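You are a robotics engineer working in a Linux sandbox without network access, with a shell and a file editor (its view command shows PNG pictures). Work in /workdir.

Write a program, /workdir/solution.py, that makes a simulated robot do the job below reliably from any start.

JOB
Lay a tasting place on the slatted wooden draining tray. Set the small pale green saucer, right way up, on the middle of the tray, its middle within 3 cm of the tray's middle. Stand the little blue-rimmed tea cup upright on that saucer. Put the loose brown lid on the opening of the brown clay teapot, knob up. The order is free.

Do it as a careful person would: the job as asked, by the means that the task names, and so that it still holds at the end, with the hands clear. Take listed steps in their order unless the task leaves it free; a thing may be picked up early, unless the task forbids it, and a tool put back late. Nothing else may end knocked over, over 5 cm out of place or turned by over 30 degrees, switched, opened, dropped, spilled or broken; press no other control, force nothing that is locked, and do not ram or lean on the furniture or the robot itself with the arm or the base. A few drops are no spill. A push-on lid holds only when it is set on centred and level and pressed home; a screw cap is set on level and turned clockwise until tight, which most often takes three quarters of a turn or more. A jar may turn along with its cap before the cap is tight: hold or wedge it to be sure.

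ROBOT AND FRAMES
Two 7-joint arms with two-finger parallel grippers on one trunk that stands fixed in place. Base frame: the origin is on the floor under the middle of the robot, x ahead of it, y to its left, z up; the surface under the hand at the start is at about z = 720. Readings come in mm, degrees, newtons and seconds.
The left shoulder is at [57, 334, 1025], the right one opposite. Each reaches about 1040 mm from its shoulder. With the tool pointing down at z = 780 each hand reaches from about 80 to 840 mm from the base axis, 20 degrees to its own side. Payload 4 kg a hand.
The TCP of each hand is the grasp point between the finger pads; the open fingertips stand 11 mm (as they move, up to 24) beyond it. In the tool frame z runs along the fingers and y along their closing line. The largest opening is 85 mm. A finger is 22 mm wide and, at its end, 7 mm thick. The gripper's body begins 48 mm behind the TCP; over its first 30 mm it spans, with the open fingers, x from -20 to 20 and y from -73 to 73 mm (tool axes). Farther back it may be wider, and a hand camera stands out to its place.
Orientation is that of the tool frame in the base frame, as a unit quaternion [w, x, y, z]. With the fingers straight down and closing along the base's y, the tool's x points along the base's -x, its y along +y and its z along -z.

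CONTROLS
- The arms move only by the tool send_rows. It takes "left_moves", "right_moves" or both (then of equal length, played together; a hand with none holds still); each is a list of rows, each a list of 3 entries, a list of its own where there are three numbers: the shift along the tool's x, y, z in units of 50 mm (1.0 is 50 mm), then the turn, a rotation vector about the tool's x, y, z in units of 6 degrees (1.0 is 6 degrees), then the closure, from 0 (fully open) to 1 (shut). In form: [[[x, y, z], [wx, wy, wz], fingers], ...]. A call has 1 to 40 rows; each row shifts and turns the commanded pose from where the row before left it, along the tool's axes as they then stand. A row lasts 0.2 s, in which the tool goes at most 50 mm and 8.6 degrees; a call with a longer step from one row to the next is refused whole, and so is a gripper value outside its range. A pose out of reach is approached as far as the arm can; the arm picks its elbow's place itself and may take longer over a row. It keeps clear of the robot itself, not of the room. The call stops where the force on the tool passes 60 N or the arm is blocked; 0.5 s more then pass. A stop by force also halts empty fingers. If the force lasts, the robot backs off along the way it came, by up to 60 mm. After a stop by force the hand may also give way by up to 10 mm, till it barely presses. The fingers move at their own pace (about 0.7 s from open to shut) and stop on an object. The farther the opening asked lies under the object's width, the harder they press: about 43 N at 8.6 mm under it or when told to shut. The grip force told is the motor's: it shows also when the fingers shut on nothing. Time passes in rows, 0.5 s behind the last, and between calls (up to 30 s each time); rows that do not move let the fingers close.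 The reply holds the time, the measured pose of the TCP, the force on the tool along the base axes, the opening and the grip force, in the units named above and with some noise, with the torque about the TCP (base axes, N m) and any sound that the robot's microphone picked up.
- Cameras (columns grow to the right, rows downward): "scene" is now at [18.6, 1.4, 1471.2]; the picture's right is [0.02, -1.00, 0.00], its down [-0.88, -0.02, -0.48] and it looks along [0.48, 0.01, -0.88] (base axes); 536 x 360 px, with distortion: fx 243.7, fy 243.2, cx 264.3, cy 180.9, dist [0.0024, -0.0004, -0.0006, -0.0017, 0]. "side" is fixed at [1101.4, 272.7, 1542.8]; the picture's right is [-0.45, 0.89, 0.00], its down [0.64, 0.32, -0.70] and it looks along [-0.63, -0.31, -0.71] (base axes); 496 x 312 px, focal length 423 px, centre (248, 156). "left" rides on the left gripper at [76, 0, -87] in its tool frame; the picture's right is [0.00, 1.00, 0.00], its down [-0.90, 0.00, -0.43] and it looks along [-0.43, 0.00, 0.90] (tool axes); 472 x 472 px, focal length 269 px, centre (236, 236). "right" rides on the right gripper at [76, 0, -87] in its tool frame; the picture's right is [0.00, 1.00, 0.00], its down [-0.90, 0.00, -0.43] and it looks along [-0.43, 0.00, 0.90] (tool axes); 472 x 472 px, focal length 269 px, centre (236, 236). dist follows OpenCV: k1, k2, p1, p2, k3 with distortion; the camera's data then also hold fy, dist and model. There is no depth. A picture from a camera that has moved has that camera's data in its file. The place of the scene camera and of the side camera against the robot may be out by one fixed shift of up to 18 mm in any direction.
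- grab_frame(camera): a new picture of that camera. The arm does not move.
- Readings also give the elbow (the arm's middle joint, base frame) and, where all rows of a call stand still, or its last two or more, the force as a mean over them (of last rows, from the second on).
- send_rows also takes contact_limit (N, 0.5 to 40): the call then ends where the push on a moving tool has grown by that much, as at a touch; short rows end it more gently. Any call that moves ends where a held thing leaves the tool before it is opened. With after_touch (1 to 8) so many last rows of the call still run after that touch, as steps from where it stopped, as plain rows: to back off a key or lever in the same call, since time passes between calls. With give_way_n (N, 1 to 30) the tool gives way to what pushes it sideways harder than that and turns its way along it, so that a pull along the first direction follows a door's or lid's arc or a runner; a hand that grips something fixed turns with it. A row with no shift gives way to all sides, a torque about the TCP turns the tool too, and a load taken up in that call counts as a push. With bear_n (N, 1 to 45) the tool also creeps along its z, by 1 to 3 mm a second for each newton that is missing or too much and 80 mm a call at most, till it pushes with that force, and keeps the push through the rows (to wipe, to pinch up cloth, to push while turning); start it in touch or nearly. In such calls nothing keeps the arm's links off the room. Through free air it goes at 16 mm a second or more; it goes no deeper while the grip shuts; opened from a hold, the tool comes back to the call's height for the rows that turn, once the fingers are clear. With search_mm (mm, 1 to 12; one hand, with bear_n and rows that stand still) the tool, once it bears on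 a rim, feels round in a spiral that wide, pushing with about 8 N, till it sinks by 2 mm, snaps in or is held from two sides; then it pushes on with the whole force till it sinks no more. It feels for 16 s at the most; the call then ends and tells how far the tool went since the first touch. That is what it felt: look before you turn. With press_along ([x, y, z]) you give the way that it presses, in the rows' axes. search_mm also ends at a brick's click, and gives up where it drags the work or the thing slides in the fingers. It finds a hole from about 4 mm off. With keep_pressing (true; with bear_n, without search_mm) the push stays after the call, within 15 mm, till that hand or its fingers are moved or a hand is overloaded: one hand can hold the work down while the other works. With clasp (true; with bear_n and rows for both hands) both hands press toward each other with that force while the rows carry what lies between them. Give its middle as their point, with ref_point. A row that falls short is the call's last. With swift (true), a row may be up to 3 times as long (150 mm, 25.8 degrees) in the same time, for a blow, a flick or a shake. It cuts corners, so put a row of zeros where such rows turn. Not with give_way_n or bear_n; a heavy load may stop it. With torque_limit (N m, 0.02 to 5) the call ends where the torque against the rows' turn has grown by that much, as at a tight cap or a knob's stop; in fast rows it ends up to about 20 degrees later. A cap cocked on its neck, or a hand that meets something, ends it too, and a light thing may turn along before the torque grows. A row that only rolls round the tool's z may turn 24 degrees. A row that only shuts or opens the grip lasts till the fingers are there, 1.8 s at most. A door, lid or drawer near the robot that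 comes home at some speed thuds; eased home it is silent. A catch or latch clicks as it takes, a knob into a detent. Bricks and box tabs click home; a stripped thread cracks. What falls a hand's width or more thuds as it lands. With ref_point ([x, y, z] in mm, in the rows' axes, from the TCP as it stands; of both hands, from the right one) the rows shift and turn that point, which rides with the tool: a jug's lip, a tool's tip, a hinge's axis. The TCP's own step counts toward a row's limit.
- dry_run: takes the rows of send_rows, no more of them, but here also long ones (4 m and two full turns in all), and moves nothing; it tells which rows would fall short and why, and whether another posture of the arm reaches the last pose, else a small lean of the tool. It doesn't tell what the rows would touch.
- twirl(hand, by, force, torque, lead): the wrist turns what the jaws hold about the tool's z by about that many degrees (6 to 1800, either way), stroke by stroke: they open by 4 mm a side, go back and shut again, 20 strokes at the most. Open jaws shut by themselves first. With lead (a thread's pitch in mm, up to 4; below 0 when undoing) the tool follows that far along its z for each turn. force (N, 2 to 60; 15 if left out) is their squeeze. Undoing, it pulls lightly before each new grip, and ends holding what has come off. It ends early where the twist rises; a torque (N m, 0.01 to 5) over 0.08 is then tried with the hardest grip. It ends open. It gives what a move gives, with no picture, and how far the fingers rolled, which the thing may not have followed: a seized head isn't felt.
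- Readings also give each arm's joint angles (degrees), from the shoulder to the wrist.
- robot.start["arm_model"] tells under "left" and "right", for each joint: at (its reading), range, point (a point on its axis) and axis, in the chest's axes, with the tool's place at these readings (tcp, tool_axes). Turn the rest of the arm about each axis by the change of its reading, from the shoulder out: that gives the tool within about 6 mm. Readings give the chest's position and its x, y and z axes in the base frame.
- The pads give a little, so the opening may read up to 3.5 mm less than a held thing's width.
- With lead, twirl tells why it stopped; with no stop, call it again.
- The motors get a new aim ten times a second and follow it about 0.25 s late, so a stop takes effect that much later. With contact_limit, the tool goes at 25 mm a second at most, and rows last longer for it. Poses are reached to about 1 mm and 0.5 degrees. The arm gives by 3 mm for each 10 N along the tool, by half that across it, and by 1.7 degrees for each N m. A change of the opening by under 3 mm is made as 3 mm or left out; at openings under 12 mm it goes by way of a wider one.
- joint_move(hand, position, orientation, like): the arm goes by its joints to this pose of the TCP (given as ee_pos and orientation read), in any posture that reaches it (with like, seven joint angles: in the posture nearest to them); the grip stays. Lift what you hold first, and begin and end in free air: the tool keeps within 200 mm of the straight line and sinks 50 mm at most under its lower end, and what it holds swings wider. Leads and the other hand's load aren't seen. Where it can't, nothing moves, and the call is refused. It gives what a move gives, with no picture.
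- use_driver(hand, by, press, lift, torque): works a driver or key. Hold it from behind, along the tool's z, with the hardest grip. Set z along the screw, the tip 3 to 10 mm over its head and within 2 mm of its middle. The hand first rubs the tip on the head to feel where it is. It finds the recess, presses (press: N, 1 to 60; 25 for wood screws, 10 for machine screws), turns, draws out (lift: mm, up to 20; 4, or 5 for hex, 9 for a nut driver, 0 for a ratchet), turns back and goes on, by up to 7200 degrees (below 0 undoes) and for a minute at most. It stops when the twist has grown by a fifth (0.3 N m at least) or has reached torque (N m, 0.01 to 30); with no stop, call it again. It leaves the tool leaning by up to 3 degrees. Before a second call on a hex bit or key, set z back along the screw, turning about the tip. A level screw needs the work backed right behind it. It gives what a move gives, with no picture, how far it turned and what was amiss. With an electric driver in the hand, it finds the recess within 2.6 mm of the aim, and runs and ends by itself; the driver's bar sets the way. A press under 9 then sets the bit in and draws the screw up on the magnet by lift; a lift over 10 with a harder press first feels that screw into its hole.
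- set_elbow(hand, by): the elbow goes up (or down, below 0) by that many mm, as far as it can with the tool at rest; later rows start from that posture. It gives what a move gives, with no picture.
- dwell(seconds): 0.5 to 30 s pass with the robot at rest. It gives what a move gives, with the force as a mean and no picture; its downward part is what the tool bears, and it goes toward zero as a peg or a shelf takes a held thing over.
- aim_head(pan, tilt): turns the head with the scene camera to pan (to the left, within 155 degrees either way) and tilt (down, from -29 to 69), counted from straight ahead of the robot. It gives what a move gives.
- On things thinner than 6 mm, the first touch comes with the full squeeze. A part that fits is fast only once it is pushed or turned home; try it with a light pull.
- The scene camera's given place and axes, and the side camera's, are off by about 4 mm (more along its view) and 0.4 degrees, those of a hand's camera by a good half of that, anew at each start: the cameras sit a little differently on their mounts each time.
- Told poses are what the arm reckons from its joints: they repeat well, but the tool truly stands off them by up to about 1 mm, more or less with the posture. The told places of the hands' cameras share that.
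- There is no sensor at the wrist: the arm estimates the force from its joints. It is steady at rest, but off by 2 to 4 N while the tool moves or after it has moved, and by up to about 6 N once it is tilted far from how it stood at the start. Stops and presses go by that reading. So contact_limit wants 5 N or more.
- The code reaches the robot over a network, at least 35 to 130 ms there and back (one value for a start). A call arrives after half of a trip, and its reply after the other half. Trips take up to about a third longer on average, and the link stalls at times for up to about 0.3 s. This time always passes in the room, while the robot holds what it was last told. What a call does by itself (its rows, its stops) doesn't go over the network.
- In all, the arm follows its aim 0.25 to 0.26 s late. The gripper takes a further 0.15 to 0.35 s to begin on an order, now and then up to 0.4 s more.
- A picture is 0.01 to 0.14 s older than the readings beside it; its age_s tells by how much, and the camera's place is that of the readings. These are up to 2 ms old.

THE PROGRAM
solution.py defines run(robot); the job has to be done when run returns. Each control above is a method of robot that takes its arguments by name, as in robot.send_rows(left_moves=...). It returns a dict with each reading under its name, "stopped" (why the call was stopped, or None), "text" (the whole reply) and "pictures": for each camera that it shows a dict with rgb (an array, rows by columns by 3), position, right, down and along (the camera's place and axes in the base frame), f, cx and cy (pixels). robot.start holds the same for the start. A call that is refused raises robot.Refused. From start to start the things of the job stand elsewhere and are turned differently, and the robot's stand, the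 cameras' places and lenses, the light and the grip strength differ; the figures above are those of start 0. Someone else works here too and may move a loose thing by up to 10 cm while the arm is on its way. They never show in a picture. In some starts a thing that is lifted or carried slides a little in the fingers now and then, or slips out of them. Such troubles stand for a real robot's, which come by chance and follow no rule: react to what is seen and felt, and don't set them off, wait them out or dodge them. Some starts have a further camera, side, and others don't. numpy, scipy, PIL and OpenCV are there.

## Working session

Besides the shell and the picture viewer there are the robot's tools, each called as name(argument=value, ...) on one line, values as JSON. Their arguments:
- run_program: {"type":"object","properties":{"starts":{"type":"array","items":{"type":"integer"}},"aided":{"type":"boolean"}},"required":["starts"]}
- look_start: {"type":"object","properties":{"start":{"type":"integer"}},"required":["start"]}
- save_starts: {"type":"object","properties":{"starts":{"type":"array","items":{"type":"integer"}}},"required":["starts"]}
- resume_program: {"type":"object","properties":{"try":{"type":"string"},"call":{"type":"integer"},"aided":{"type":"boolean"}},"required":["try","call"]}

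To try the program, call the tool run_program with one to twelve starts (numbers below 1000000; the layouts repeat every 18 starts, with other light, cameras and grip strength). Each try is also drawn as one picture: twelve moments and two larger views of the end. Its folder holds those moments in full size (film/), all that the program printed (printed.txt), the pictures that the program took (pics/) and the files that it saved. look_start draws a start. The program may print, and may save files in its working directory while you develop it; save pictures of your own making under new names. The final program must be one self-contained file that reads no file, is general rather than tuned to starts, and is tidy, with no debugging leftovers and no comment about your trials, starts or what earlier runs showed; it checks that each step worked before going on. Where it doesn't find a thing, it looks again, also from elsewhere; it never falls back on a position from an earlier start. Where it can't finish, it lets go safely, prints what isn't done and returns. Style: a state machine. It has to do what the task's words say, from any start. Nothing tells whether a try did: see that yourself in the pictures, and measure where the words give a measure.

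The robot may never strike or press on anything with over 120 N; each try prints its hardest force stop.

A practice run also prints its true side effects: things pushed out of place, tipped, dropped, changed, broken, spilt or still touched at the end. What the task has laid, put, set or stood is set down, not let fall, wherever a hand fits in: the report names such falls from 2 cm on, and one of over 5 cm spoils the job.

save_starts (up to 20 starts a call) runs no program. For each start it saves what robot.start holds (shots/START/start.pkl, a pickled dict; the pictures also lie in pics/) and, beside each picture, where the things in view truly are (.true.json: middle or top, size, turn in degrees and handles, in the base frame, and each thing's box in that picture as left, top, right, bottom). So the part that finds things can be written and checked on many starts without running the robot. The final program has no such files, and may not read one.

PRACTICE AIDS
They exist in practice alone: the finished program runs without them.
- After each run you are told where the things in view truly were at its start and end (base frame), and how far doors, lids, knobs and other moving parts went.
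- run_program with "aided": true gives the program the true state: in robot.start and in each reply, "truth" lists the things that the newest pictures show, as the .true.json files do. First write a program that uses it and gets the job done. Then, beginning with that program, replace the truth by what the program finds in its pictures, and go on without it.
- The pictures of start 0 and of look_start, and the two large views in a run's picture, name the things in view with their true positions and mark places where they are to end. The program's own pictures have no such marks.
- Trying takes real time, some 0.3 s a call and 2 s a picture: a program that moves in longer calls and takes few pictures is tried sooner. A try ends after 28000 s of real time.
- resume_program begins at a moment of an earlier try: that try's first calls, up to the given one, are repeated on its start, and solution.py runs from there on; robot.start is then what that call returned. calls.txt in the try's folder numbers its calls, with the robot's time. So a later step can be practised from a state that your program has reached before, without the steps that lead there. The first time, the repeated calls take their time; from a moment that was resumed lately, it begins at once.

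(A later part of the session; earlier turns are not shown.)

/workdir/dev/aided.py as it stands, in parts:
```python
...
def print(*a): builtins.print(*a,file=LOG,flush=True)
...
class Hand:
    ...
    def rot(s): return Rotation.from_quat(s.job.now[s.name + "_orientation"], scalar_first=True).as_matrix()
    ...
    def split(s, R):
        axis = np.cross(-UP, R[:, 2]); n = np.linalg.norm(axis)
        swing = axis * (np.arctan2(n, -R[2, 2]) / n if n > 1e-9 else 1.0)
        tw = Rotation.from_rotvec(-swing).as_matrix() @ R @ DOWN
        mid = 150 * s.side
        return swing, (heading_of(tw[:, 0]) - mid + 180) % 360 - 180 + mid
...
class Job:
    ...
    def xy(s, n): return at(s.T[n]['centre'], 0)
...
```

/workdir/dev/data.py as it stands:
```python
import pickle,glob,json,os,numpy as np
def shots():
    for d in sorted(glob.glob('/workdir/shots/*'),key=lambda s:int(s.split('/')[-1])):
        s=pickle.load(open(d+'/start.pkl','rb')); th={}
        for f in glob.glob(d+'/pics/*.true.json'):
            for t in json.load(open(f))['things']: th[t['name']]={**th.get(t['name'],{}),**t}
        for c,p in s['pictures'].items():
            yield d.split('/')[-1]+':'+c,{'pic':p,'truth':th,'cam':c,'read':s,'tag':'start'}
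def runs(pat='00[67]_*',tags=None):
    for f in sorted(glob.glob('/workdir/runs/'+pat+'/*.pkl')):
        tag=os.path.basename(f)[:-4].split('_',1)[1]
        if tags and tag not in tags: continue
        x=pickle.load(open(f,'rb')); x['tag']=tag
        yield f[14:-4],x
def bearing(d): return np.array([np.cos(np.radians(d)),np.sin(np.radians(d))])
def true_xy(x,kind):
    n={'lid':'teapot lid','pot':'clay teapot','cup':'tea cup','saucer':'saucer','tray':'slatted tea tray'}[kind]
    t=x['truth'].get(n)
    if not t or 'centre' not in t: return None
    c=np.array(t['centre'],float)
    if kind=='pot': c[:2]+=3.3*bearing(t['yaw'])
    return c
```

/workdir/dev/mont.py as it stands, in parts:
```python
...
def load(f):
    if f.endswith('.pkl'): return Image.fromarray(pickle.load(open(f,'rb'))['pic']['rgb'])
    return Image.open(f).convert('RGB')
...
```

View /workdir/pics/m.png

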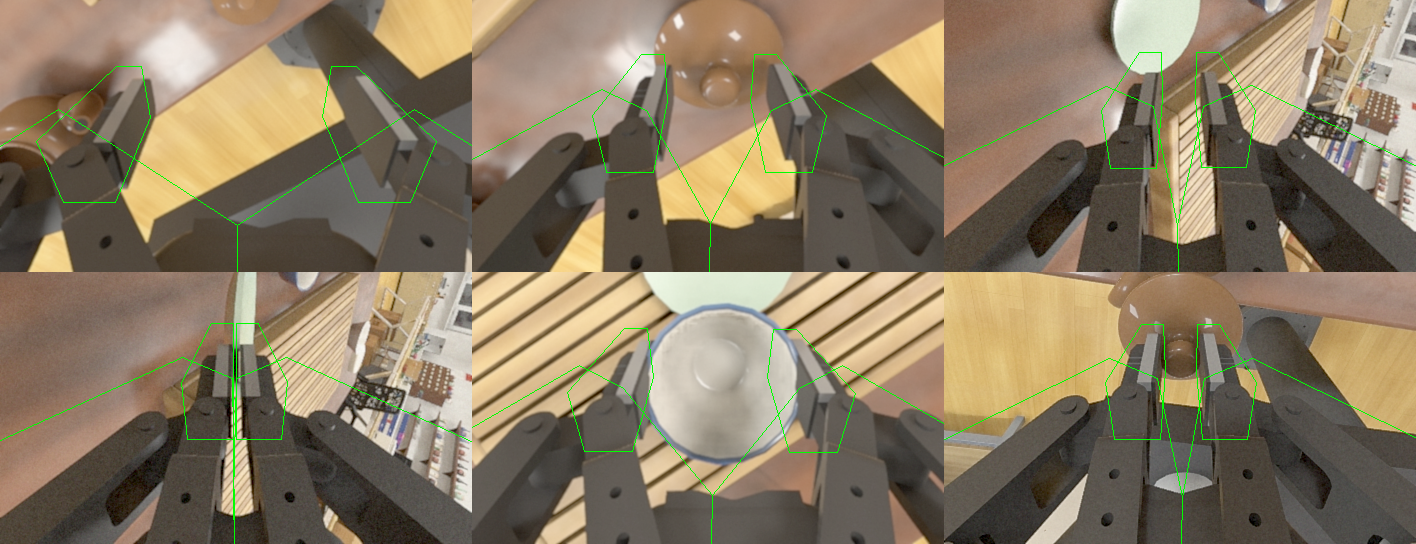

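```bash
cd /workdir; cat > dev/see.py <<'E'
from collections import namedtuple
import cv2
import numpy as np
from scipy.spatial.transform import Rotation

TABLE = 720.0
def bearing(deg):
    rad = np.radians(deg)
    return np.stack([np.cos(rad), np.sin(rad), 0 * rad], axis=-1)
def at(xy, z): return np.array([xy[0], xy[1], z], float)
def tip_length(w): return np.sqrt(57.5 ** 2 - (w / 2 - 5.5) ** 2) - 33.0
def ramp(x, lo, hi): return np.clip((x - lo) / (hi - lo), 0, 1)

Round = namedtuple("Round", "radius height")
ROUND = {"lid": Round(35.0, 7.5), "pot": Round(31.0, 76.0), "saucer": Round(50.0, 11.0), "cup": Round(32.5, 42.0)}
TRAY_HALF = np.array([140.0, 220.0]); TRAY_TOP = 755.0

class View:
    def __init__(self, picture, gripper=(), tint=0.0):
        self.eye = np.array(picture["position"], float)
        self.axes = np.array([picture[k] for k in ("right", "down", "along")], float)
        self.focal, self.middle = picture["f"], np.array([picture["cx"], picture["cy"]])
        log = np.log(cv2.GaussianBlur(picture["rgb"].astype(np.float32), (0, 0), 0.8) + 6)
        red = log[..., 0] - log[..., 1]
        yellow = log[..., 1] - log[..., 2] - 0.6 * red - tint
        free = np.ones(red.shape, np.float32)
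        for part in gripper:
            cv2.fillConvexPoly(free, cv2.convexHull(self.pixels(part).astype(np.int32)), 0.0)
        self.layers = np.dstack([red, yellow, log[..., 1], free])
    def pixels(self, points):
        local = (points - self.eye) @ self.axes.T
        return (self.focal * local[..., :2] / np.maximum(local[..., 2:], 1e-3) + self.middle).clip(-4000, 4000).astype(np.float32)
    def sample(self, points):
        s = cv2.remap(self.layers, self.pixels(points), None, cv2.INTER_LINEAR)
        return s[..., 0], s[..., 1], s[..., 2], s[..., 3] > 0.99

def gripper_parts(pos, rot, width):
    half, tip = width / 2, tip_length(width)
    pad = [(half - 1, tip), (half + 8, tip), (half + 14, tip - 38), (half - 1, tip - 38)]
    links = [(half - 1, tip - 38), (half + 24, tip - 36), (85, -55), (0, -55)]
    return [np.array([[x, side * y, z] for x in (-12.5, 12.5) for y, z in part]) @ rot.T + pos for part in (pad, links) for side in (-1, 1)]

def clay(red, yellow, light): return ramp(yellow, 0.06, 0.15) * ramp(red, 0.24, 0.32) * ramp(light, 5.2, 4.9)
def wood(red, yellow, light): return ramp(yellow, 0.10, 0.20) * ramp(red, 0.36, 0.29) * ramp(red, 0.02, 0.1) * ramp(light, 4.0, 4.4)
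def green(red, yellow, light): return ramp(red, 0.07, 0.0) * ramp(light, 4.3, 4.7) * np.maximum(ramp(yellow, 0.02, 0.10), ramp(light, 5.45, 5.55) * 0.8)
def pale(red, yellow, light): return ramp(red, 0.20, 0.12) * ramp(light, 3.8, 4.2) * ramp(yellow, -0.1, -0.03)

def plan(view, z, lo, hi, res):
    xs, ys = np.arange(lo[0], hi[0], res), np.arange(lo[1], hi[1], res)
    return view.sample(np.stack(np.broadcast_arrays(xs[:, None], ys[None], z), axis=-1))

def spot(view, kind, floor=TABLE, lo=(230, -650), hi=(950, 650), res=2.0):
    radius, height = ROUND[kind]
    pad = int((radius + 16) / res) + 1
    lo, hi = np.array(lo[:2], float), np.array(hi[:2], float)
    *colour, free = plan(view, floor + height, lo - pad * res, hi + pad * res, res)
    colour = [cv2.GaussianBlur(np.ascontiguousarray(c), (0, 0), 0.6) for c in colour]
    n0, n1 = free.shape[0] - 2 * pad, free.shape[1] - 2 * pad
    def on(layer, r, u):
        i, j = pad + np.rint(u[:2] * r / res).astype(int)
        return layer[i:i + n0, j:j + n1]
    if kind == "lid":
        like = clay(*colour)
        ev = lambda u: (0.7 * on(like, radius - 4, u) + 0.3 * on(like, radius - 14, u)) * (1 - on(like, radius + 4, u))
    elif kind == "saucer":
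        like = green(*colour)
        ev = lambda u: (0.7 * on(like, radius - 4, u) + 0.3 * on(like, radius - 12, u)) * (1 - on(like, radius + 5, u))
    elif kind == "pot":
        like = clay(*colour)
        ev = lambda u: ramp(on(colour[2], radius + 4, u) - on(colour[2], radius - 4, u), 0.15, 0.5) * np.maximum(on(like, radius + 5, u), on(like, radius + 12, u))
    else:
        like = pale(*colour); blue = ramp(cv2.erode(colour[1] + 1.0 * colour[0], np.ones((3, 3))), 0.08, -0.05)
        ev = lambda u: on(like, radius - 8, u) * on(blue, radius - 1, u) * (1 - on(like, radius + 5, u) * 0.5)
    total, count = np.zeros((n0, n1), np.float32), np.zeros((n0, n1), np.float32)
    for u in bearing(np.arange(0, 360, 11.25)):
        ok = on(free, radius - 4, u) & on(free, radius + 4, u)
        total += ok * ev(u); count += ok
    score = total / np.maximum(count, 16)  * (0.85 + 0.15 * count / 32)
    return score, lo, res, count

def best(score, lo, res):
    k = np.unravel_index(np.argmax(cv2.GaussianBlur(score, (0, 0), 0.7)), score.shape)
    return float(score[k]), lo + res * np.array(k)
E
cat > dev/ev.py <<'E'
import sys; sys.path.insert(0,'dev')
from data import *; from see import *
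import itertools, time
np.set_printoptions(precision=1,suppress=True,linewidth=200)
def view(x):
    r=x['read']; h=x['cam']
    R=Rotation.from_quat(r[h+'_orientation'],scalar_first=True).as_matrix()
    return View(x['pic'],gripper_parts(np.array(r[h+'_ee_pos']),R,r[h+'_width']))
NAME={'lid':'teapot lid','pot':'clay teapot','cup':'tea cup','saucer':'saucer'}
if __name__=='__main__':
  res={k:[] for k in ROUND}
  for n,x in itertools.chain(shots(),runs(tags=['survey','lidfar','lidnear','lidpre','potlook','liddone','tray','saucerfar','saucernear','cupfar','cupnear','cuppre','saucerdone'])):
    if x['cam'] not in('left','right'): continue
    v=view(x)
    for k in ROUND:
        c=true_xy(x,k); floor=720
        if c is None: continue
        if k=='saucer' and c[2]>750: floor=755
        sc,lo,rs,cnt=spot(v,k,floor)
        i,j=np.rint((c[:2]-lo)/rs).astype(int)
        present=not(k=='lid' and c[2]>745) and not(k=='pot' and true_xy(x,'lid') is not None and true_xy(x,'lid')[2]>800 and np.hypot(*(true_xy(x,'lid')-c)[:2])<20) and x['truth'][NAME[k]].get('tilt',0)<10
        vis=cnt[i,j]/32 if present else 0
        s_true=sc[i-5:i+6,j-5:j+6].max()
        m=sc.copy(); 
        m[max(0,i-15):i+16,max(0,j-15):j+16]=0
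        s_f,p=best(m,lo,rs)
        res[k].append((n,vis,s_true,s_f,p,c))
  for k,r in res.items():
    t=sorted([(s,n,vis) for n,vis,s,f,p,c in r if vis>0.7]); f=sorted([(f,n,p,c) for n,vis,s,f,p,c in r],key=lambda a:-a[0])
    print(k,len(t),'true pct',np.round(np.percentile([a[0] for a in t],[0,5,25,50]),2).tolist())
    for a in t[:6]: print('   low %.2f %s vis %.2f'%a)
    for a in f[:6]: print('   false %.2f %s %s true %s'%a)
E
time python3 dev/ev.py; python3 - <<'E'
import sys; sys.path.insert(0,'dev')
from data import *; import collections
S=collections.defaultdict(set)
for n,x in shots():
    for k,t in x['truth'].items(): S[k].add(tuple(t.get('size',())))
print(dict(S))
E
```

```text
lid 106 true pct [0.43, 0.64, 0.83, 0.87]
   low 0.43 114:left vis 1.00
   low 0.54 9:right vis 0.94
   low 0.55 101:left vis 1.00
   low 0.58 4:right vis 0.72
   low 0.61 100:right vis 1.00
   low 0.64 007_start4/02_survey vis 1.00
   false 0.75 101:left [602. 418.] true [483. 164. 740.]
   false 0.72 007_start5/16_tray [454. 354.] true [438. 397. 809.]
   false 0.67 007_start5/12_tray [454. 354.] true [438. 397. 809.]
   false 0.65 007_start11/04_lidfar [498. 428.] true [483. 164. 740.]
   false 0.64 007_start5/23_saucerdone [458. 352.] true [438. 397. 809.]
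   false 0.62 007_start5/11_liddone [592. 218.] true [438. 397. 809.]
pot 56 true pct [0.4, 0.61, 0.83, 0.94]
   low 0.40 101:left vis 0.94
   low 0.55 14:left vis 1.00
   low 0.60 11:left vis 1.00
   low 0.62 12:left vis 1.00
   low 0.66 007_start11/01_survey vis 1.00
   low 0.72 4:left vis 0.94
   false 0.47 007_start5/23_saucerdone [476. 308.] true [438.1 397.5 760. ]
   false 0.45 007_start3/27_saucernear [948. -30.] true [494.8 317.7 760. ]
   false 0.45 007_start3/14_saucernear [902. -70.] true [494.8 317.7 760. ]
   false 0.44 007_start12/01_survey [682. 308.] true [643.7 296.3 760. ]
   false 0.42 007_start3/21_saucernear [944. -32.] true [494.8 317.7 760. ]
   false 0.40 5:left [404. 380.] true [438.1 397.5 760. ]
saucer 102 true pct [0.65, 0.75, 0.88, 0.96]
   low 0.65 007_start7/02_survey vis 1.00
   low 0.71 007_start7/23_saucernear vis 0.88
   low 0.72 4:right vis 0.78
   low 0.73 007_start4/02_survey vis 1.00
   low 0.74 007_start7/17_saucernear vis 0.88
   low 0.75 007_start2/15_tray vis 1.00
   false 0.71 101:left [904. 444.] true [ 405. -198.  726.]
   false 0.70 007_start3/01_survey [930. 248.] true [ 449. -335.  726.]
   false 0.63 8:left [840. 272.] true [ 450. -294.  726.]
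   false 0.61 109:left [870. 436.] true [ 414. -250.  726.]
   false 0.61 106:left [938. 378.] true [ 480. -278.  726.]
   false 0.56 9:left [786. 468.] true [ 487. -222.  726.]
cup 141 true pct [0.18, 0.56, 0.8, 0.94]
   low 0.18 007_start8/20_saucernear vis 1.00
   low 0.23 007_start8/14_saucernear vis 1.00
   low 0.48 007_start1/14_saucernear vis 1.00
   low 0.51 007_start5/14_saucernear vis 1.00
   low 0.53 007_start5/18_saucernear vis 1.00
   low 0.54 007_start11/14_saucernear vis 1.00
   false 0.65 14:left [328. 160.] true [ 389. -167.  741.]
   false 0.62 101:right [ 332. -146.] true [384.   3. 741.]
   false 0.58 100:right [ 472. -386.] true [400. 106. 741.]
   false 0.57 007_start6/01_survey [282. 210.] true [487. -86. 741.]
   false 0.57 007_start12/01_survey [306. 184.] true [375.  17. 741.]
   false 0.56 110:left [776. 402.] true [496.  95. 741.]
{'saucer': {(100.0, 100.0, 12.0)}, 'slatted tea tray top': {(400.0, 240.0)}, 'tea cup': {(66.0, 66.0, 43.0)}, 'teapot lid': {(70.0, 70.0, 40.0)}, 'clay teapot': {(193.0, 113.0, 79.0)}, 'slatted tea tray': {(440.0, 280.0, 35.0)}, 'leaf dish': {(96.0, 94.0, 36.0)}, 'tea cloth': {()}, 'slop bowl': {(160.0, 156.0, 80.0)}}
real	0m51.714s
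user	0m51.014s
sys	0m4.539s
```

```bash
cd /workdir; cat > dev/show.py <<'E'
import sys; sys.path.insert(0,'dev')
from ev import *
D=dict(shots())
def get(n):
    if ':' in n: return D[n]
    x=pickle.load(open(glob.glob('runs/'+n+'*.pkl')[0],'rb')); return x
rows=[]
for n in sys.argv[1:]:
    x=get(n); v=view(x); c=[v.layers[...,i] for i in range(3)]
    g=lambda z: np.repeat((np.clip(z,0,1)*255).astype(np.uint8)[...,None],3,2)
    rows.append(np.hstack([x['pic']['rgb'],g(clay(*c)),g(green(*c)*0.99+0.3*pale(*c)),g(wood(*c))])[:360])
cv2.imwrite('pics/m.png',np.vstack(rows)[...,::-1])
E
python3 dev/show.py 101:left 114:left 14:left 007_start7/02_survey 007_start3/01_survey
```

```text
(no output)
```

View /workdir/pics/m.png

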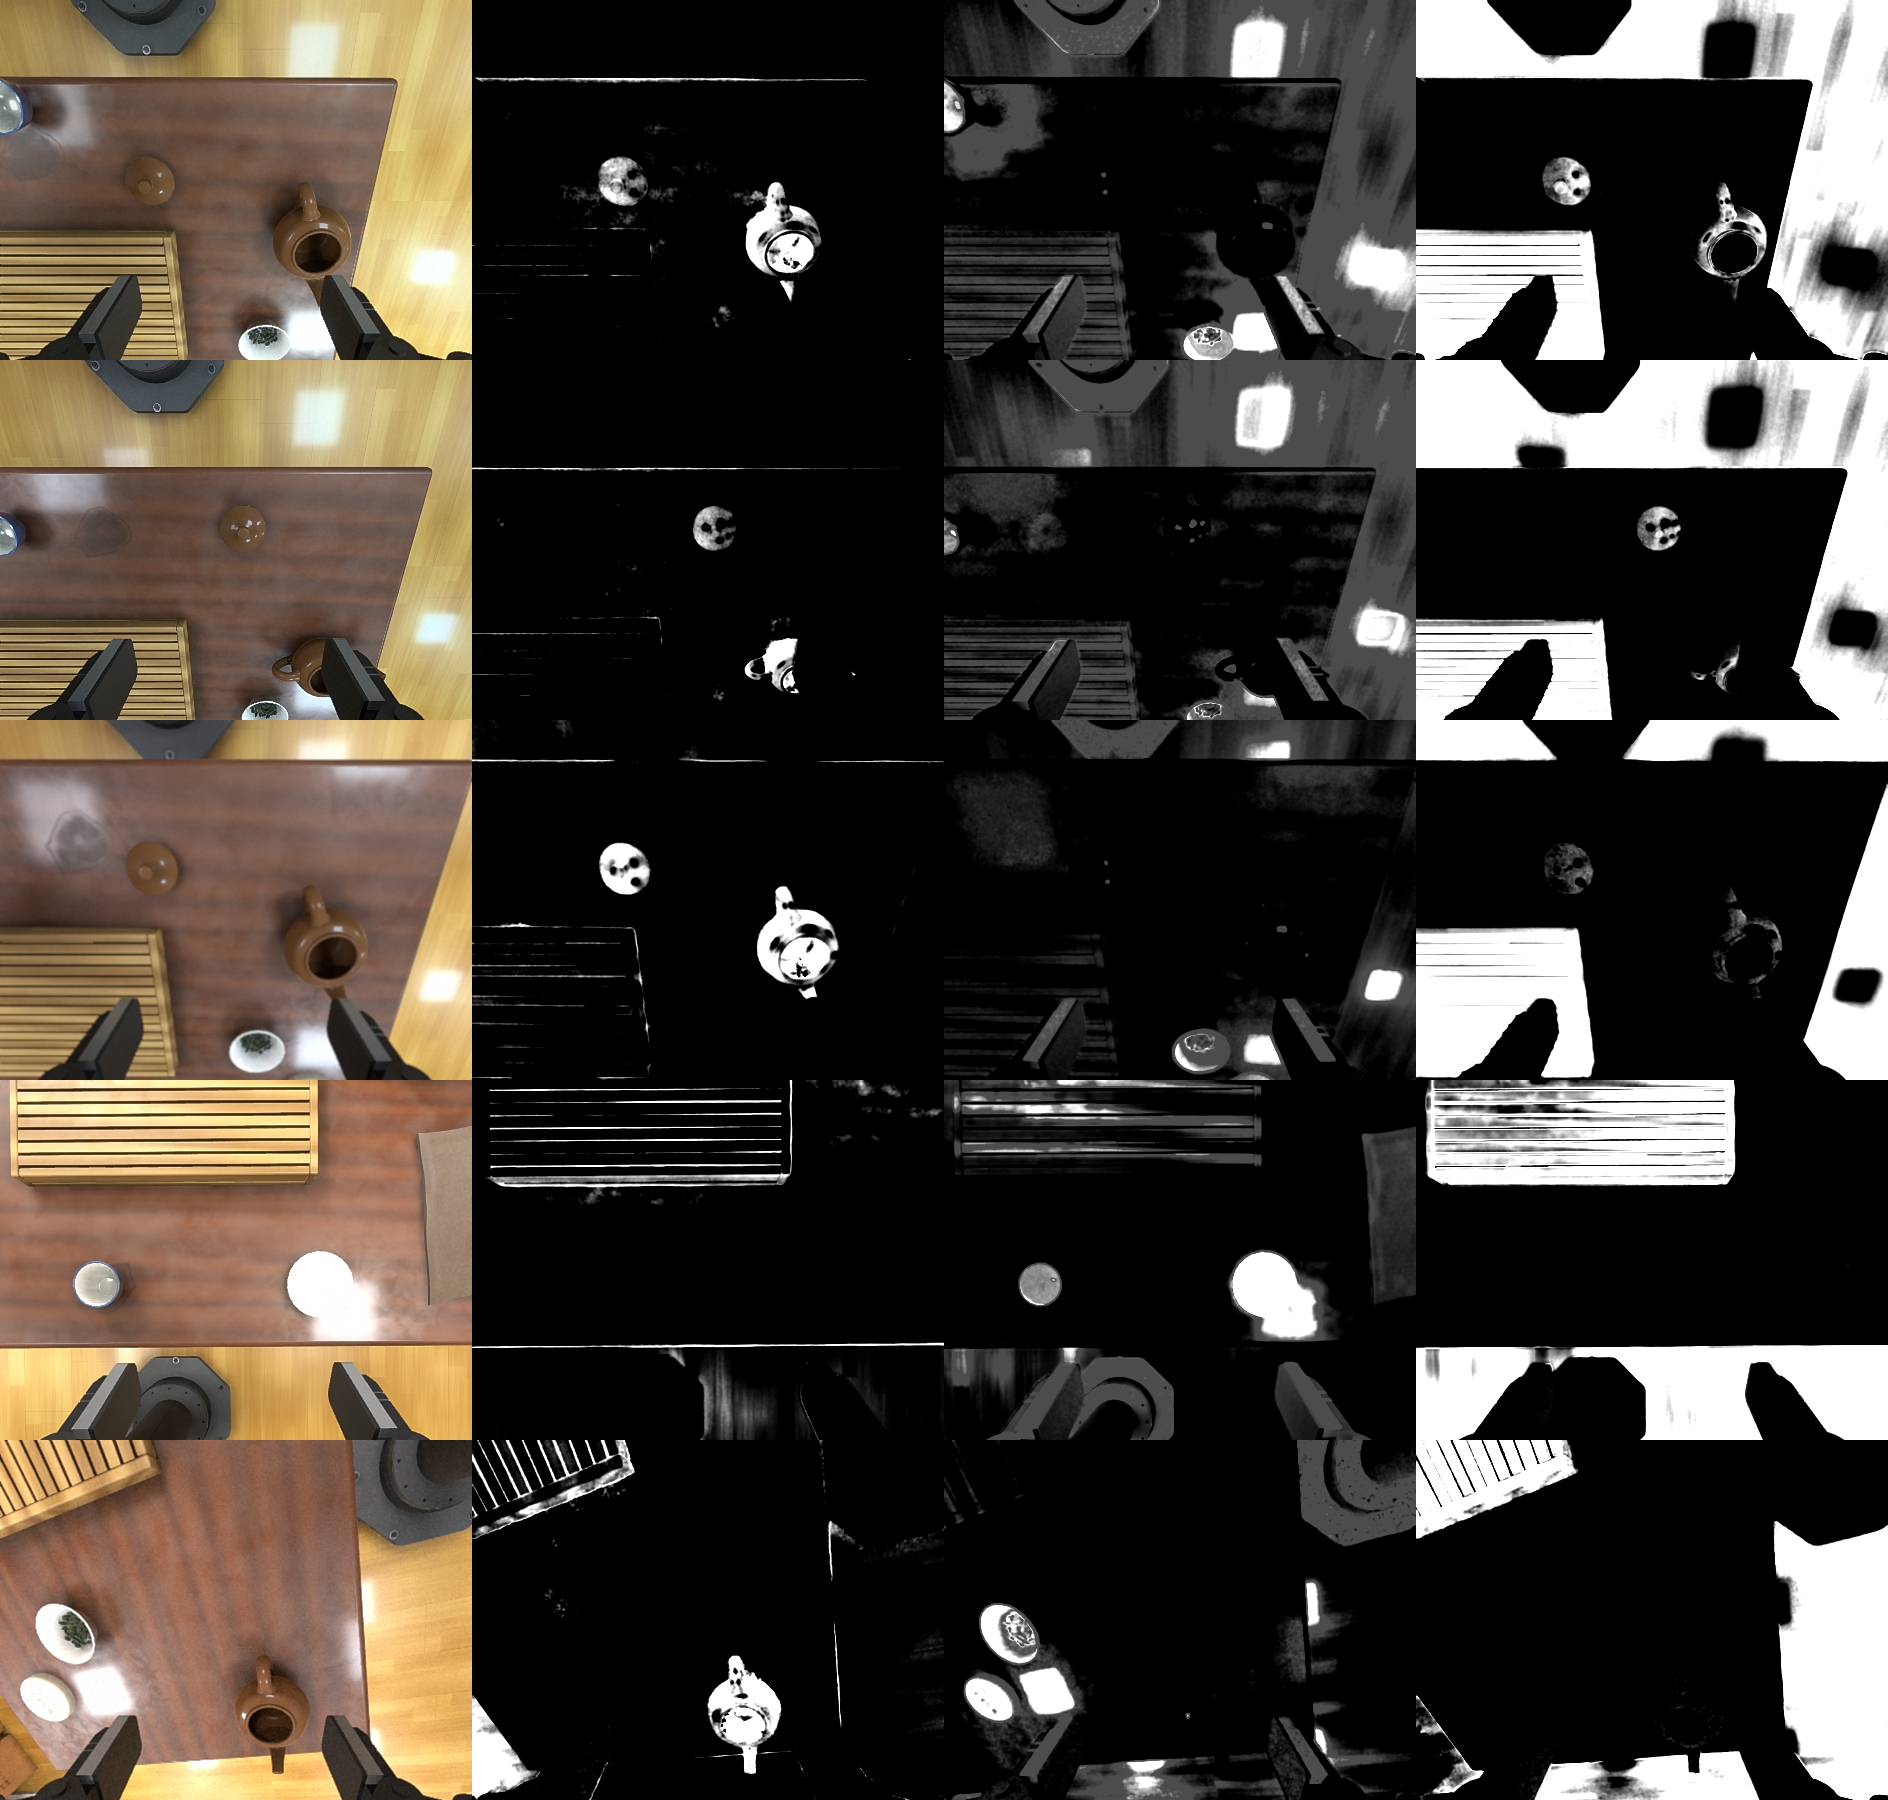

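```bash
cd /workdir; head -5 runs/007_start3/log.txt | cut -c1-400; head -c 1500 runs/007_start3/calls.txt; grep -h "^both" runs/007_*/log.txt | head -30; python3 - <<'E'
import pickle,glob,numpy as np
for d in range(18):
    s=pickle.load(open(f'shots/{d}/start.pkl','rb'))
    print(d,s['left_ee_pos'],s['right_ee_pos'],s['left_joint angles'],s['right_joint angles'],s['chest position'])
print([ (j['range']) for j in s['arm_model']['left']['joints']] if 'joints' in s['arm_model']['left'] else s['arm_model']['left'])
for f in ['01_survey','02_survey','04_lidfar']:
    x=pickle.load(open(f'runs/007_start3/{f}.pkl','rb')); print(x['read']['text'])
E
```

```text
both [ 466.   162.2 1011.4] [ 446.  -330.7 1023.6] None
survey [('saucer', [449.0, -335.0, 726.0], 0), ('tea cup', [471.0, -452.0, 741.0], 0), ('teapot lid', [471.0, -75.0, 740.0], 0), ('clay teapot', [495.0, 321.0, 760.0], 0)]
survey [('saucer', [449.0, -335.0, 726.0], 0), ('tea cup', [471.0, -452.0, 741.0], 0), ('teapot lid', [471.0, -75.0, 740.0], 0), ('clay teapot', [495.0, 321.0, 760.0], 0)]
both [ 462.4  184.  1013.2] [ 444.9 -332.2 1023.5] None
scene [('saucer', [449.0, -335.0, 726.0], 0), ('tea cup', [471.0, -452.0, 741.0], 0), ('teapot lid', [471.0, -75.0, 740.0], 0), ('clay teapot', [495.0, 321.0, 760.0], 0)]
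1 2.7 s send_rows
2 2.8 s grab_frame
3 3.0 s grab_frame
4 3.8 s send_rows
5 4.9 s aim_head
6 5.0 s grab_frame
7 7.2 s send_rows
8 7.3 s grab_frame
9 9.1 s send_rows
10 9.2 s grab_frame
11 10.5 s send_rows
12 12.3 s send_rows
13 12.4 s grab_frame
14 14.0 s send_rows
15 15.8 s send_rows
16 15.9 s grab_frame
17 20.1 s send_rows
18 20.2 s grab_frame
19 21.8 s send_rows
20 21.9 s grab_frame
21 22.7 s send_rows
22 25.2 s send_rows
23 25.3 s grab_frame
24 26.9 s send_rows
25 28.3 s send_rows
26 28.4 s grab_frame
27 30.4 s send_rows
28 31.2 s send_rows
29 31.3 s grab_frame
30 32.1 s send_rows
31 32.2 s grab_frame
32 32.3 s dry_run
33 32.4 s dry_run
34 32.5 s dry_run
35 32.6 s dry_run
36 35.0 s send_rows
37 35.1 s grab_frame
38 36.5 s send_rows
39 38.8 s send_rows
40 40.8 s send_rows
41 40.9 s grab_frame
42 42.5 s send_rows
43 44.9 s send_rows
44 45.0 s grab_frame
45 47.2 s send_rows
46 47.3 s grab_frame
47 48.9 s send_rows
48 50.3 s send_rows
49 50.4 s grab_frame
50 58.2 s send_rows
51 58.3 s grab_frame
52 59.7 s send_rows
53 59.8 s grab_frame
54 59.9 s dry_run
55 60.0 s dry_run
56 60.1 s dry_run
57 60.2 s dry_run
58 60.3 s dry_run
59 60.4 s dry_run
60 60.5 s dry_run
61 60.6 s dry_run
62 60.7 s dry_run
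63 64.5 s send_rows
64 64.6 s grab_frame
65 66.0 s send_rows
66 68.2 s send_rows
67 70.2 s send_rows
68 70.3 s grab_frame
69 71.8 s send_rows
70 73.6 s send_rows
71 73.7 s grab_frame
72 75.1 s send_rows
73 76.7 s send_rows
74 76.8 s grab_frame
75 81.2 s send_rows
76 81.3 s grab_frame
7both [ 369.8  250.5 1030. ] [ 370.2 -250.  1030.2] None
both [ 421.2  468.2 1040.1] [ 421.2 -469.7 1040.8] None
both [ 369.9  250.3 1030.1] [ 370.3 -249.8 1029.8] None
both [ 420.1  469.8 1040.2] [ 420.5 -469.3 1041.6] None
both [ 370.4  249.8 1030.4] [ 370.2 -250.1 1030.3] None
both [ 420.2  469.3 1039.4] [ 419.9 -468.6 1038.7] None
both [ 369.6  249.7 1029.9] [ 370.7 -249.9 1030. ] None
both [ 420.4  470.5 1040.3] [ 419.4 -470.7 1040.9] None
both [ 369.9  250.4 1029.4] [ 370.3 -250.2 1029.7] None
both [ 421.5  468.6 1041.4] [ 420.8 -469.2 1039.9] None
both [ 466.   162.2 1011.4] [ 446.  -330.7 1023.6] None
both [ 462.4  184.  1013.2] [ 444.9 -332.2 1023.5] None
both [ 370.2  250.5 1029.1] [ 369.9 -249.6 1030.9] None
both [ 420.3  469.2 1040.3] [ 420.4 -469.6 1040.8] None
both [ 369.5  249.9 1030.4] [ 370.4 -250.1 1030.1] None
both [ 420.7  469.7 1041. ] [ 420.6 -469.3 1040.7] None
both [ 370.2  249.3 1030. ] [ 369.3 -249.6 1030.1] None
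both [ 420.8  469.3 1039.8] [ 420.4 -469.9 1039.9] None
both [ 370.4  250.1 1030.5] [ 370.7 -250.1 1030.4] None
both [ 420.4  469.3 1040. ] [ 419.4 -469.3 1039.9] None
both [ 369.9  249.8 1030.1] [ 370.  -250.5 1029.9] None
both [ 420.1  469.7 1039.7] [ 421.8 -468.6 1039.4] None
both [ 370.2  251.  1030. ] [ 370.3 -249.8 1030. ] None
both [ 420.6  469.4 1039.9] [ 421.6 -470.2 1040.4] None
0 [550.8, 300.3, 976.4] [504.2, -202.0, 981.4] [-33.2, 49.2, -76.5, 81.1, 47.6, 85.7, 138.7] [-14.5, 32.5, -49.5, 86.7, 25.3, 72.8, 141.7] [0.0, -0.1, 1024.8]
1 [490.4, 234.3, 1047.6] [490.1, -234.9, 1040.9] [-11.2, 22.1, -34.8, 82.9, 12.6, 78.9, 155.9] [-28.7, 35.3, -72.4, 83.3, 33.6, 85.5, 136.9] [-0.1, -0.0, 1024.9]
2 [466.6, 279.3, 1054.6] [517.0, -167.6, 990.6] [-37.1, 27.6, -68.5, 87.1, 25.8, 82.8, 147.5] [-6.6, 33.1, -44.0, 81.3, 23.1, 74.8, 141.3] [-0.2, -0.1, 1024.9]
3 [534.8, 98.5, 997.9] [496.8, -382.2, 1020.2] [8.9, 35.5, -31.6, 71.0, 18.1, 78.2, 140.7] [28.7, 24.4, 52.8, 89.1, -19.6, 76.2, -153.4] [0.0, 0.0, 1024.7]
4 [501.0, 210.6, 1041.3] [489.7, -236.0, 1022.9] [-10.9, 25.9, -40.6, 80.6, 16.7, 79.6, 150.2] [-21.6, 27.6, -52.5, 86.1, 22.2, 77.1, 147.2] [-0.1, 0.1, 1024.7]
5 [549.2, 302.6, 994.6] [533.5, -99.7, 971.5] [-21.6, 33.0, -42.2, 79.8, 22.2, 75.6, 158.6] [7.6, 36.8, -33.3, 74.6, 20.1, 74.3, 139.0] [0.1, 0.1, 1024.7]
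6 [543.5, 311.7, 956.0] [520.4, -155.0, 1014.8] [-33.6, 45.2, -67.8, 85.0, 42.2, 78.2, 143.2] [-2.3, 31.9, -39.8, 76.6, 20.2, 78.7, 143.0] [-0.0, -0.0, 1024.7]
7 [514.7, 175.1, 966.7] [499.7, -214.0, 975.3] [-7.5, 33.7, -43.5, 85.0, 23.8, 70.8, 141.0] [-16.1, 31.4, -48.7, 89.2, 24.5, 70.6, 143.3] [0.0, 0.2, 1024.9]
8 [500.5, 212.9, 1042.8] [492.9, -228.2, 1002.1] [-11.4, 25.8, -41.0, 80.5, 16.8, 79.9, 150.2] [-19.1, 28.7, -50.0, 87.9, 22.6, 73.9, 146.2] [-0.0, -0.2, 1024.8]
9 [490.9, 317.3, 1014.3] [444.1, -115.1, 1057.4] [-40.3, 34.6, -70.4, 88.7, 33.1, 80.2, 147.3] [5.9, 21.7, -34.3, 81.4, 12.2, 80.7, 139.8] [-0.1, -0.1, 1024.9]
10 [444.8, 117.1, 1047.8] [541.3, -234.8, 954.4] [3.9, 22.4, -36.9, 83.0, 13.5, 79.1, 138.7] [-20.7, 41.1, -57.6, 83.9, 35.3, 74.2, 139.9] [-0.2, -0.1, 1024.8]
11 [476.9, 262.2, 1040.2] [517.7, -164.4, 1027.8] [-23.9, 22.8, -48.0, 87.1, 17.1, 77.7, 154.4] [-6.3, 32.1, -45.6, 76.0, 22.6, 81.0, 141.8] [-0.0, 0.0, 1024.8]
12 [494.6, 225.3, 979.4] [515.5, -172.4, 959.6] [-24.1, 35.7, -62.5, 89.9, 32.5, 74.5, 137.1] [-6.8, 34.2, -42.8, 85.5, 24.1, 69.7, 140.7] [0.2, -0.1, 1024.9]
13 [517.5, 353.9, 988.9] [520.9, -154.7, 1015.1] [24.1, 26.2, 41.3, 89.2, -17.9, 71.4, -160.1] [-2.9, 32.1, -40.7, 76.6, 20.6, 78.7, 142.7] [-0.1, 0.1, 1025.0]
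14 [502.5, 208.2, 1017.9] [550.3, -300.2, 950.5] [-8.7, 26.5, -37.2, 83.2, 16.1, 75.8, 150.4] [-30.5, 44.4, -63.8, 84.0, 40.2, 76.5, 143.9] [-0.1, -0.1, 1024.8]
15 [476.0, 262.3, 1020.4] [516.0, -172.6, 1004.0] [-29.9, 27.7, -59.7, 89.7, 24.4, 76.7, 147.3] [-8.5, 32.8, -46.9, 80.2, 24.0, 77.1, 140.9] [0.1, -0.2, 1024.9]
16 [482.8, 249.3, 1024.7] [515.1, -173.2, 1008.4] [-27.1, 28.7, -59.2, 87.5, 25.0, 78.1, 145.8] [-7.3, 31.7, -44.2, 79.8, 22.1, 77.2, 142.6] [-0.1, -0.1, 1024.7]
17 [374.0, 39.6, 1054.5] [572.1, -430.7, 963.7] [39.4, 16.7, -4.3, 85.1, 1.3, 78.3, 136.2] [17.2, 39.3, 52.4, 78.6, -31.1, 77.0, -144.1] [-0.0, -0.1, 1024.8]
{'at': [39.41, 16.7, -4.33, 85.06, 1.26, 78.25, 136.22], 'range': [[-175.0, 175.0], [-126.0, 126.0], [-175.0, 175.0], [2.0, 145.0], [-175.0, 175.0], [-117.0, 117.0], [-175.0, 175.0]], 'point': [[60.0, 330.0, -128.4], [63.4, 334.2, 0.0], [114.2, 300.7, 201.5], [156.5, 257.7, 403.1], [299.4, 111.8, 361.0], [374.1, 39.8, 339.4], [374.0, 39.6, 172.0]], 'axis': [[0.0, 0.0, -1.0], [0.6348, 0.7727, 0.0], [0.2221, -0.1825, 0.9578], [0.6889, 0.7245, -0.0217], [0.7065, -0.6779, -0.2031], [0.6923, 0.7216, -0.0002], [0.0002, -0.0005, -1.0]], 'slides': [False, False, False, False, False, False, False], 'tcp': [374.1, 39.5, 29.9], 'tool_axes': [[-1.0, 0.0006, -0.0002], [0.0006, 1.0, -0.0005], [0.0002, -0.0005, -1.0]]}
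t: 2.7
left_ee_pos: [466.0, 162.2, 1011.4]
left_orientation: [0.072, -0.606, 0.79, -0.055]
left_ft_force: [-0.5, -0.1, 1.6]
left_ft_torque: [0.12, -0.18, -0.08]
left_width: 85.2
left_grip_force: 0.1
left_joint angles: [12.5, 14.3, -16.3, 98.4, 10.4, 59.1, 72.3]
left_elbow: [161.0, 313.2, 1433.0]
right_ee_pos: [446.0, -330.7, 1023.6]
right_orientation: [0.072, 0.576, 0.813, 0.049]
right_ft_force: [0.4, 1.3, 0.7]
right_ft_torque: [-0.06, 0.21, 0.1]
right_width: 85.2
right_grip_force: 0.0
right_joint angles: [46.2, 68.1, 133.2, 107.5, -62.2, 117.3, -175.2]
right_elbow: [343.0, -57.9, 1176.9]
right hand out of reach, approached as far as the arm can: row 10 (row 10: joint 6, 7 at its end (1 is at the shoulder); short by 4.0 mm and 4.0 degrees)
left joints allow a turn about the tool's z of: [110.0, -260.0]
right joints allow a turn about the tool's z of: [0.0, -360.0]
chest position: [0.0, 0.0, 1024.7]
chest axes: [[1.0, 0.0, 0.0], [0.0, 1.0, 0.0], [0.0, 0.0, 1.0]]
head pan, tilt: [2.0, 54.9]
t: 2.7
left_ee_pos: [466.0, 162.2, 1011.4]
left_orientation: [0.072, -0.606, 0.79, -0.055]
left_ft_force: [-0.5, -0.1, 1.6]
left_ft_torque: [0.12, -0.18, -0.08]
left_width: 85.2
left_grip_force: 0.1
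left_joint angles: [12.5, 14.3, -16.3, 98.4, 10.4, 59.1, 72.3]
left_elbow: [161.0, 313.2, 1433.0]
right_ee_pos: [446.0, -330.7, 1023.6]
right_orientation: [0.072, 0.576, 0.813, 0.049]
right_ft_force: [0.4, 1.3, 0.7]
right_ft_torque: [-0.06, 0.21, 0.1]
right_width: 85.2
right_grip_force: 0.0
right_joint angles: [46.2, 68.1, 133.2, 107.5, -62.2, 117.3, -175.2]
right_elbow: [343.0, -57.9, 1176.9]
right hand out of reach, approached as far as the arm can: row 10 (row 10: joint 6, 7 at its end (1 is at the shoulder); short by 4.0 mm and 4.0 degrees)
left joints allow a turn about the tool's z of: [110.0, -260.0]
right joints allow a turn about the tool's z of: [0.0, -360.0]
chest position: [0.0, 0.0, 1024.7]
chest axes: [[1.0, 0.0, 0.0], [0.0, 1.0, 0.0], [0.0, 0.0, 1.0]]
head pan, tilt: [2.0, 54.9]
t: 7.2
left_ee_pos: [470.5, -75.2, 899.9]
left_orientation: [0.001, 0.925, -0.379, 0.0]
left_ft_force: [0.8, -1.0, -0.5]
left_ft_torque: [0.04, 0.04, -0.08]
left_width: 85.2
left_grip_force: 0.1
left_joint angles: [42.5, 43.2, -3.9, 70.0, 2.9, 66.9, -1.9]
left_elbow: [276.0, 140.1, 1331.9]
right_ee_pos: [445.0, -332.1, 1023.4]
right_orientation: [0.072, 0.579, 0.81, 0.049]
right_ft_force: [0.7, -0.1, -0.4]
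right_ft_torque: [0.17, 0.21, 0.07]
right_width: 85.2
right_grip_force: 0.1
right_joint angles: [46.0, 68.1, 133.2, 107.6, -62.0, 117.3, -175.4]
right_elbow: [343.9, -59.0, 1177.9]
left joints allow a turn about the tool's z of: [210.0, -30.0]
chest position: [0.0, 0.0, 1024.7]
chest axes: [[1.0, -0.0001, 0.0], [0.0001, 1.0, 0.0], [0.0, 0.0, 1.0]]
head pan, tilt: [-0.1, 51.9]
```

```bash
cd /workdir; cat >> dev/see.py <<'E'

def trace(view, centre, radius, band=6.0, weights=(10, 10, 3)):
    """Fits a level circle to the colour edge near the given one; returns its middle, radius and the share of it that shows."""
    rays = bearing(np.arange(0, 360, 2.0))
    centre = np.array(centre, float)
    pixel = np.linalg.norm(centre - view.eye) / view.focal
    for reach in (band, max(band / 2, 2.5 * pixel), 2.5 * pixel):
        radii = radius + np.arange(-reach - pixel, reach + pixel, pixel / 4)
        *colour, free = view.sample(centre + rays[:, None] * radii[:, None])
        colour = gaussian_filter(np.dstack(colour) * weights, (1.2, 1.5, 0), mode=("wrap", "nearest", "nearest"))
        edge = np.linalg.norm(np.gradient(colour, axis=1), axis=2) * 4
        peak = edge.argmax(axis=1)
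        good = (peak > 2) & (peak < len(radii) - 3) & minimum_filter1d(free.all(axis=1), 5, mode="wrap")
        if good.sum() < 30: return centre, radius, 0.0
        rows = np.nonzero(good)[0]; k = peak[rows]
        a, b, c = (edge[rows, k + d] for d in (-1, 0, 1))
        found = radii[k] + pixel / 8 * (a - c) / (a - 2 * b + c - 1e-9)
        design = np.column_stack([rays[rows, :2], np.ones(len(rows))])
        fit = np.array([0, 0, radius])
        for scale in (reach, reach / 2, pixel, pixel / 2, pixel / 2):
            w = np.minimum(b, np.median(b)) / (1 + ((found - design @ fit) / scale) ** 2)
            fit = np.linalg.lstsq(design * w[:, None], found * w, rcond=None)[0]
        centre[:2] += fit[:2]; radius = fit[2]
    return centre, radius, float((np.abs(found - design @ fit) < 0.8 * pixel).sum() / len(rays))
E
sed -i 's/^import cv2$/import cv2\nfrom scipy.ndimage import gaussian_filter, minimum_filter1d/' dev/see.py
cat > dev/ev2.py <<'E'
import sys; sys.path.insert(0,'dev')
from ev import *
np.set_printoptions(precision=1,suppress=True,linewidth=200,floatmode='fixed',sign=' ')
last=None
for n,x in runs(tags=['lidnear','lidpre','lidlift','potlook']):
    v=view(x); r=x['read']; h=x['cam']; R=Rotation.from_quat(r[h+'_orientation'],scalar_first=True).as_matrix()
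    if n.split('/')[0]!=last: print(); last=n.split('/')[0]; print(last[4:].ljust(8),end='')
    for k in (['lid','pot'] if x['tag']=='potlook' else ['lid']):
        c=true_xy(x,k); c[2]=796 if k=='pot' else c[2]-12.3
        if np.hypot(*(c-r[h+'_ee_pos'])[:2])>20 and k=='lid': continue
        g,rad,q=trace(v,c+[1.5,-1.5,0],ROUND[k].radius,5)
        g3=v.eye+(g-v.eye)*ROUND[k].radius/rad
        print('|',x['tag'][3:6],k[0],(R.T@(g-c))[:2],'r%.1f q%.2f'%(rad,q),end=' ')
E
python3 dev/ev2.py; python3 - <<'E'
import pickle,glob
for s in (1,2,5):
  for f in ['01_survey','03_scene']:
    x=pickle.load(open(f'/workdir/runs/007_start{s}/{f}.pkl','rb'))['read']; print(f,x['left_joint angles'],x['right_joint angles'],x['left_elbow'],x['right_elbow'])
E
```

```text
start0  | nea l [ 3.6 -0.1] r35.2 q0.98 | pre l [ 2.3  0.1] r35.5 q0.64 | lif l [ 2.4  0.6] r35.5 q0.59 | loo l [ 1.9  0.3] r35.4 q0.58 | loo p [ 3.9 -0.3] r30.5 q0.73 
start1  | nea l [ 0.3  4.6] r35.4 q1.00 | pre l [ 0.3  4.8] r35.7 q0.52 | lif l [ 0.5  5.0] r35.4 q0.61 | loo l [ 0.2  4.8] r35.6 q0.45 | loo p [ 1.9  4.6] r30.4 q0.62 
start10 | nea l [-2.7 -0.8] r35.3 q0.88 | pre l [-3.0 -0.3] r35.6 q0.53 | lif l [-2.2 -0.2] r35.0 q0.62 | loo l [-2.5 -0.1] r35.2 q0.51 | loo p [-1.5 -1.4] r30.5 q0.64 
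start11 | nea l [ 0.0 -3.3] r35.5 q0.97 | pre l [-0.6 -3.3] r35.7 q0.53 | lif l [-0.8 -3.4] r35.3 q0.57 | loo l [-0.1 -3.5] r35.3 q0.51 | loo p [ 1.2 -3.0] r30.7 q0.91 
start12 | nea l [-0.6  0.2] r36.7 q0.96 | pre l [-2.9  0.1] r37.7 q0.56 | lif l [-2.9 -0.3] r37.5 q0.64 | loo l [-1.6 -0.6] r37.3 q0.53 | loo p [ 2.8  0.1] r31.7 q0.74 
start2  | nea l [-0.1 -3.6] r35.0 q0.97 | nea l [-1.1 -2.8] r35.2 q0.97 | pre l [-1.1 -2.9] r35.7 q0.44 | lif l [-0.5 -3.0] r35.2 q0.57 | loo l [-1.1 -2.2] r35.3 q0.57 | loo p [ 0.1 -3.2] r30.3 q0.76 
start3  | nea l [ 1.2 -2.2] r34.8 q0.88 | pre l [ 1.4 -1.7] r34.7 q0.61 | lif l [ 1.4 -2.1] r34.2 q0.62 | loo l [ 0.7 -1.1] r34.3 q0.51 | loo p [ 0.7 -2.4] r29.8 q0.80 
start4  | nea l [-1.4  2.1] r36.3 q0.97 | nea l [-1.6  2.2] r36.3 q0.97 | pre l [-3.1  2.6] r37.2 q0.49 | lif l [-1.0  2.3] r36.2 q0.53 | loo l [-2.1  2.0] r36.4 q0.46 | loo p [ 1.5  2.1] r31.2 q0.77 
start5  | nea l [ 0.4  0.2] r35.0 q0.86 | pre l [-0.5 -0.0] r35.2 q0.55 | lif l [ 0.4  0.1] r34.7 q0.56 | loo l [-0.5 -0.4] r34.9 q0.54 | loo p [ 0.1  0.8] r30.1 q0.79 
start6  | nea l [-3.0 -1.8] r35.0 q0.97 | pre l [-2.4 -1.9] r34.8 q0.41 | lif l [-2.1 -2.2] r34.8 q0.59 | loo l [-1.9 -1.4] r34.8 q0.50 | loo p [-2.3 -1.8] r30.1 q0.78 
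start7  | nea l [-3.0 -1.9] r35.5 q0.94 | nea l [-2.4 -1.9] r35.4 q0.97 | pre l [-3.3 -1.7] r35.9 q0.46 | lif l [-3.8 -1.5] r35.6 q0.63 | loo l [-3.1 -1.9] r35.3 q0.49 | loo p [-2.8 -2.7] r30.5 q0.73 
start8  | nea l [-0.2 -1.9] r35.0 q0.98 | pre l [ 0.1 -1.9] r35.3 q0.52 | lif l [-0.4 -2.0] r35.4 q0.61 | loo l [-0.1 -1.7] r35.1 q0.53 | loo p [ 0.1 -2.7] r30.0 q0.81 
start9  | nea l [ 1.1 -0.6] r33.7 q0.92 | nea l [ 0.9 -0.8] r33.7 q0.98 | pre l [ 2.0 -0.5] r33.3 q0.58 | lif l [ 1.6  0.0] r33.0 q0.58 | loo l [ 2.3 -0.2] r32.8 q0.48 | loo p [-1.0 -0.9] r29.0 q0.76 01_survey [-12.6, -14.2, -27.2, 125.6, 0.0, 42.7, -15.6] [-46.3, -21.6, -46.7, 124.8, -20.6, 46.5, 9.0] [-44.9, 313.0, 1431.9] [-55.0, -220.0, 1413.9]
03_scene [-21.5, 2.3, 5.4, 107.4, -8.5, 57.3, 31.1] [-54.2, 3.6, -29.2, 106.4, -5.4, 56.9, 28.2] [75.1, 342.0, 1445.0] [69.0, -353.2, 1444.9]
01_survey [-51.1, -24.0, -48.4, 125.1, -24.9, 47.6, 14.0] [-9.2, -13.7, -24.9, 125.5, 1.8, 42.8, -17.4] [-55.8, 198.2, 1406.8] [-42.2, -320.0, 1433.0]
03_scene [-57.3, 3.7, -32.9, 106.4, -4.7, 56.8, 27.0] [-18.0, 2.1, 9.1, 107.7, -8.7, 57.0, 31.3] [68.1, 353.9, 1445.1] [73.9, -340.0, 1444.8]
01_survey [-17.2, -14.7, -30.3, 125.2, -2.2, 43.2, -12.7] [7.1, -12.8, -12.6, 125.8, 7.9, 43.2, -24.9] [-47.1, 304.0, 1430.8] [-33.0, -347.0, 1435.0]
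03_scene [-25.1, 2.2, 1.6, 107.4, -7.9, 57.1, 30.5] [-3.6, 1.8, 24.0, 108.0, -9.0, 57.3, 31.7] [73.0, 342.1, 1445.1] [76.2, -337.3, 1444.8]
```

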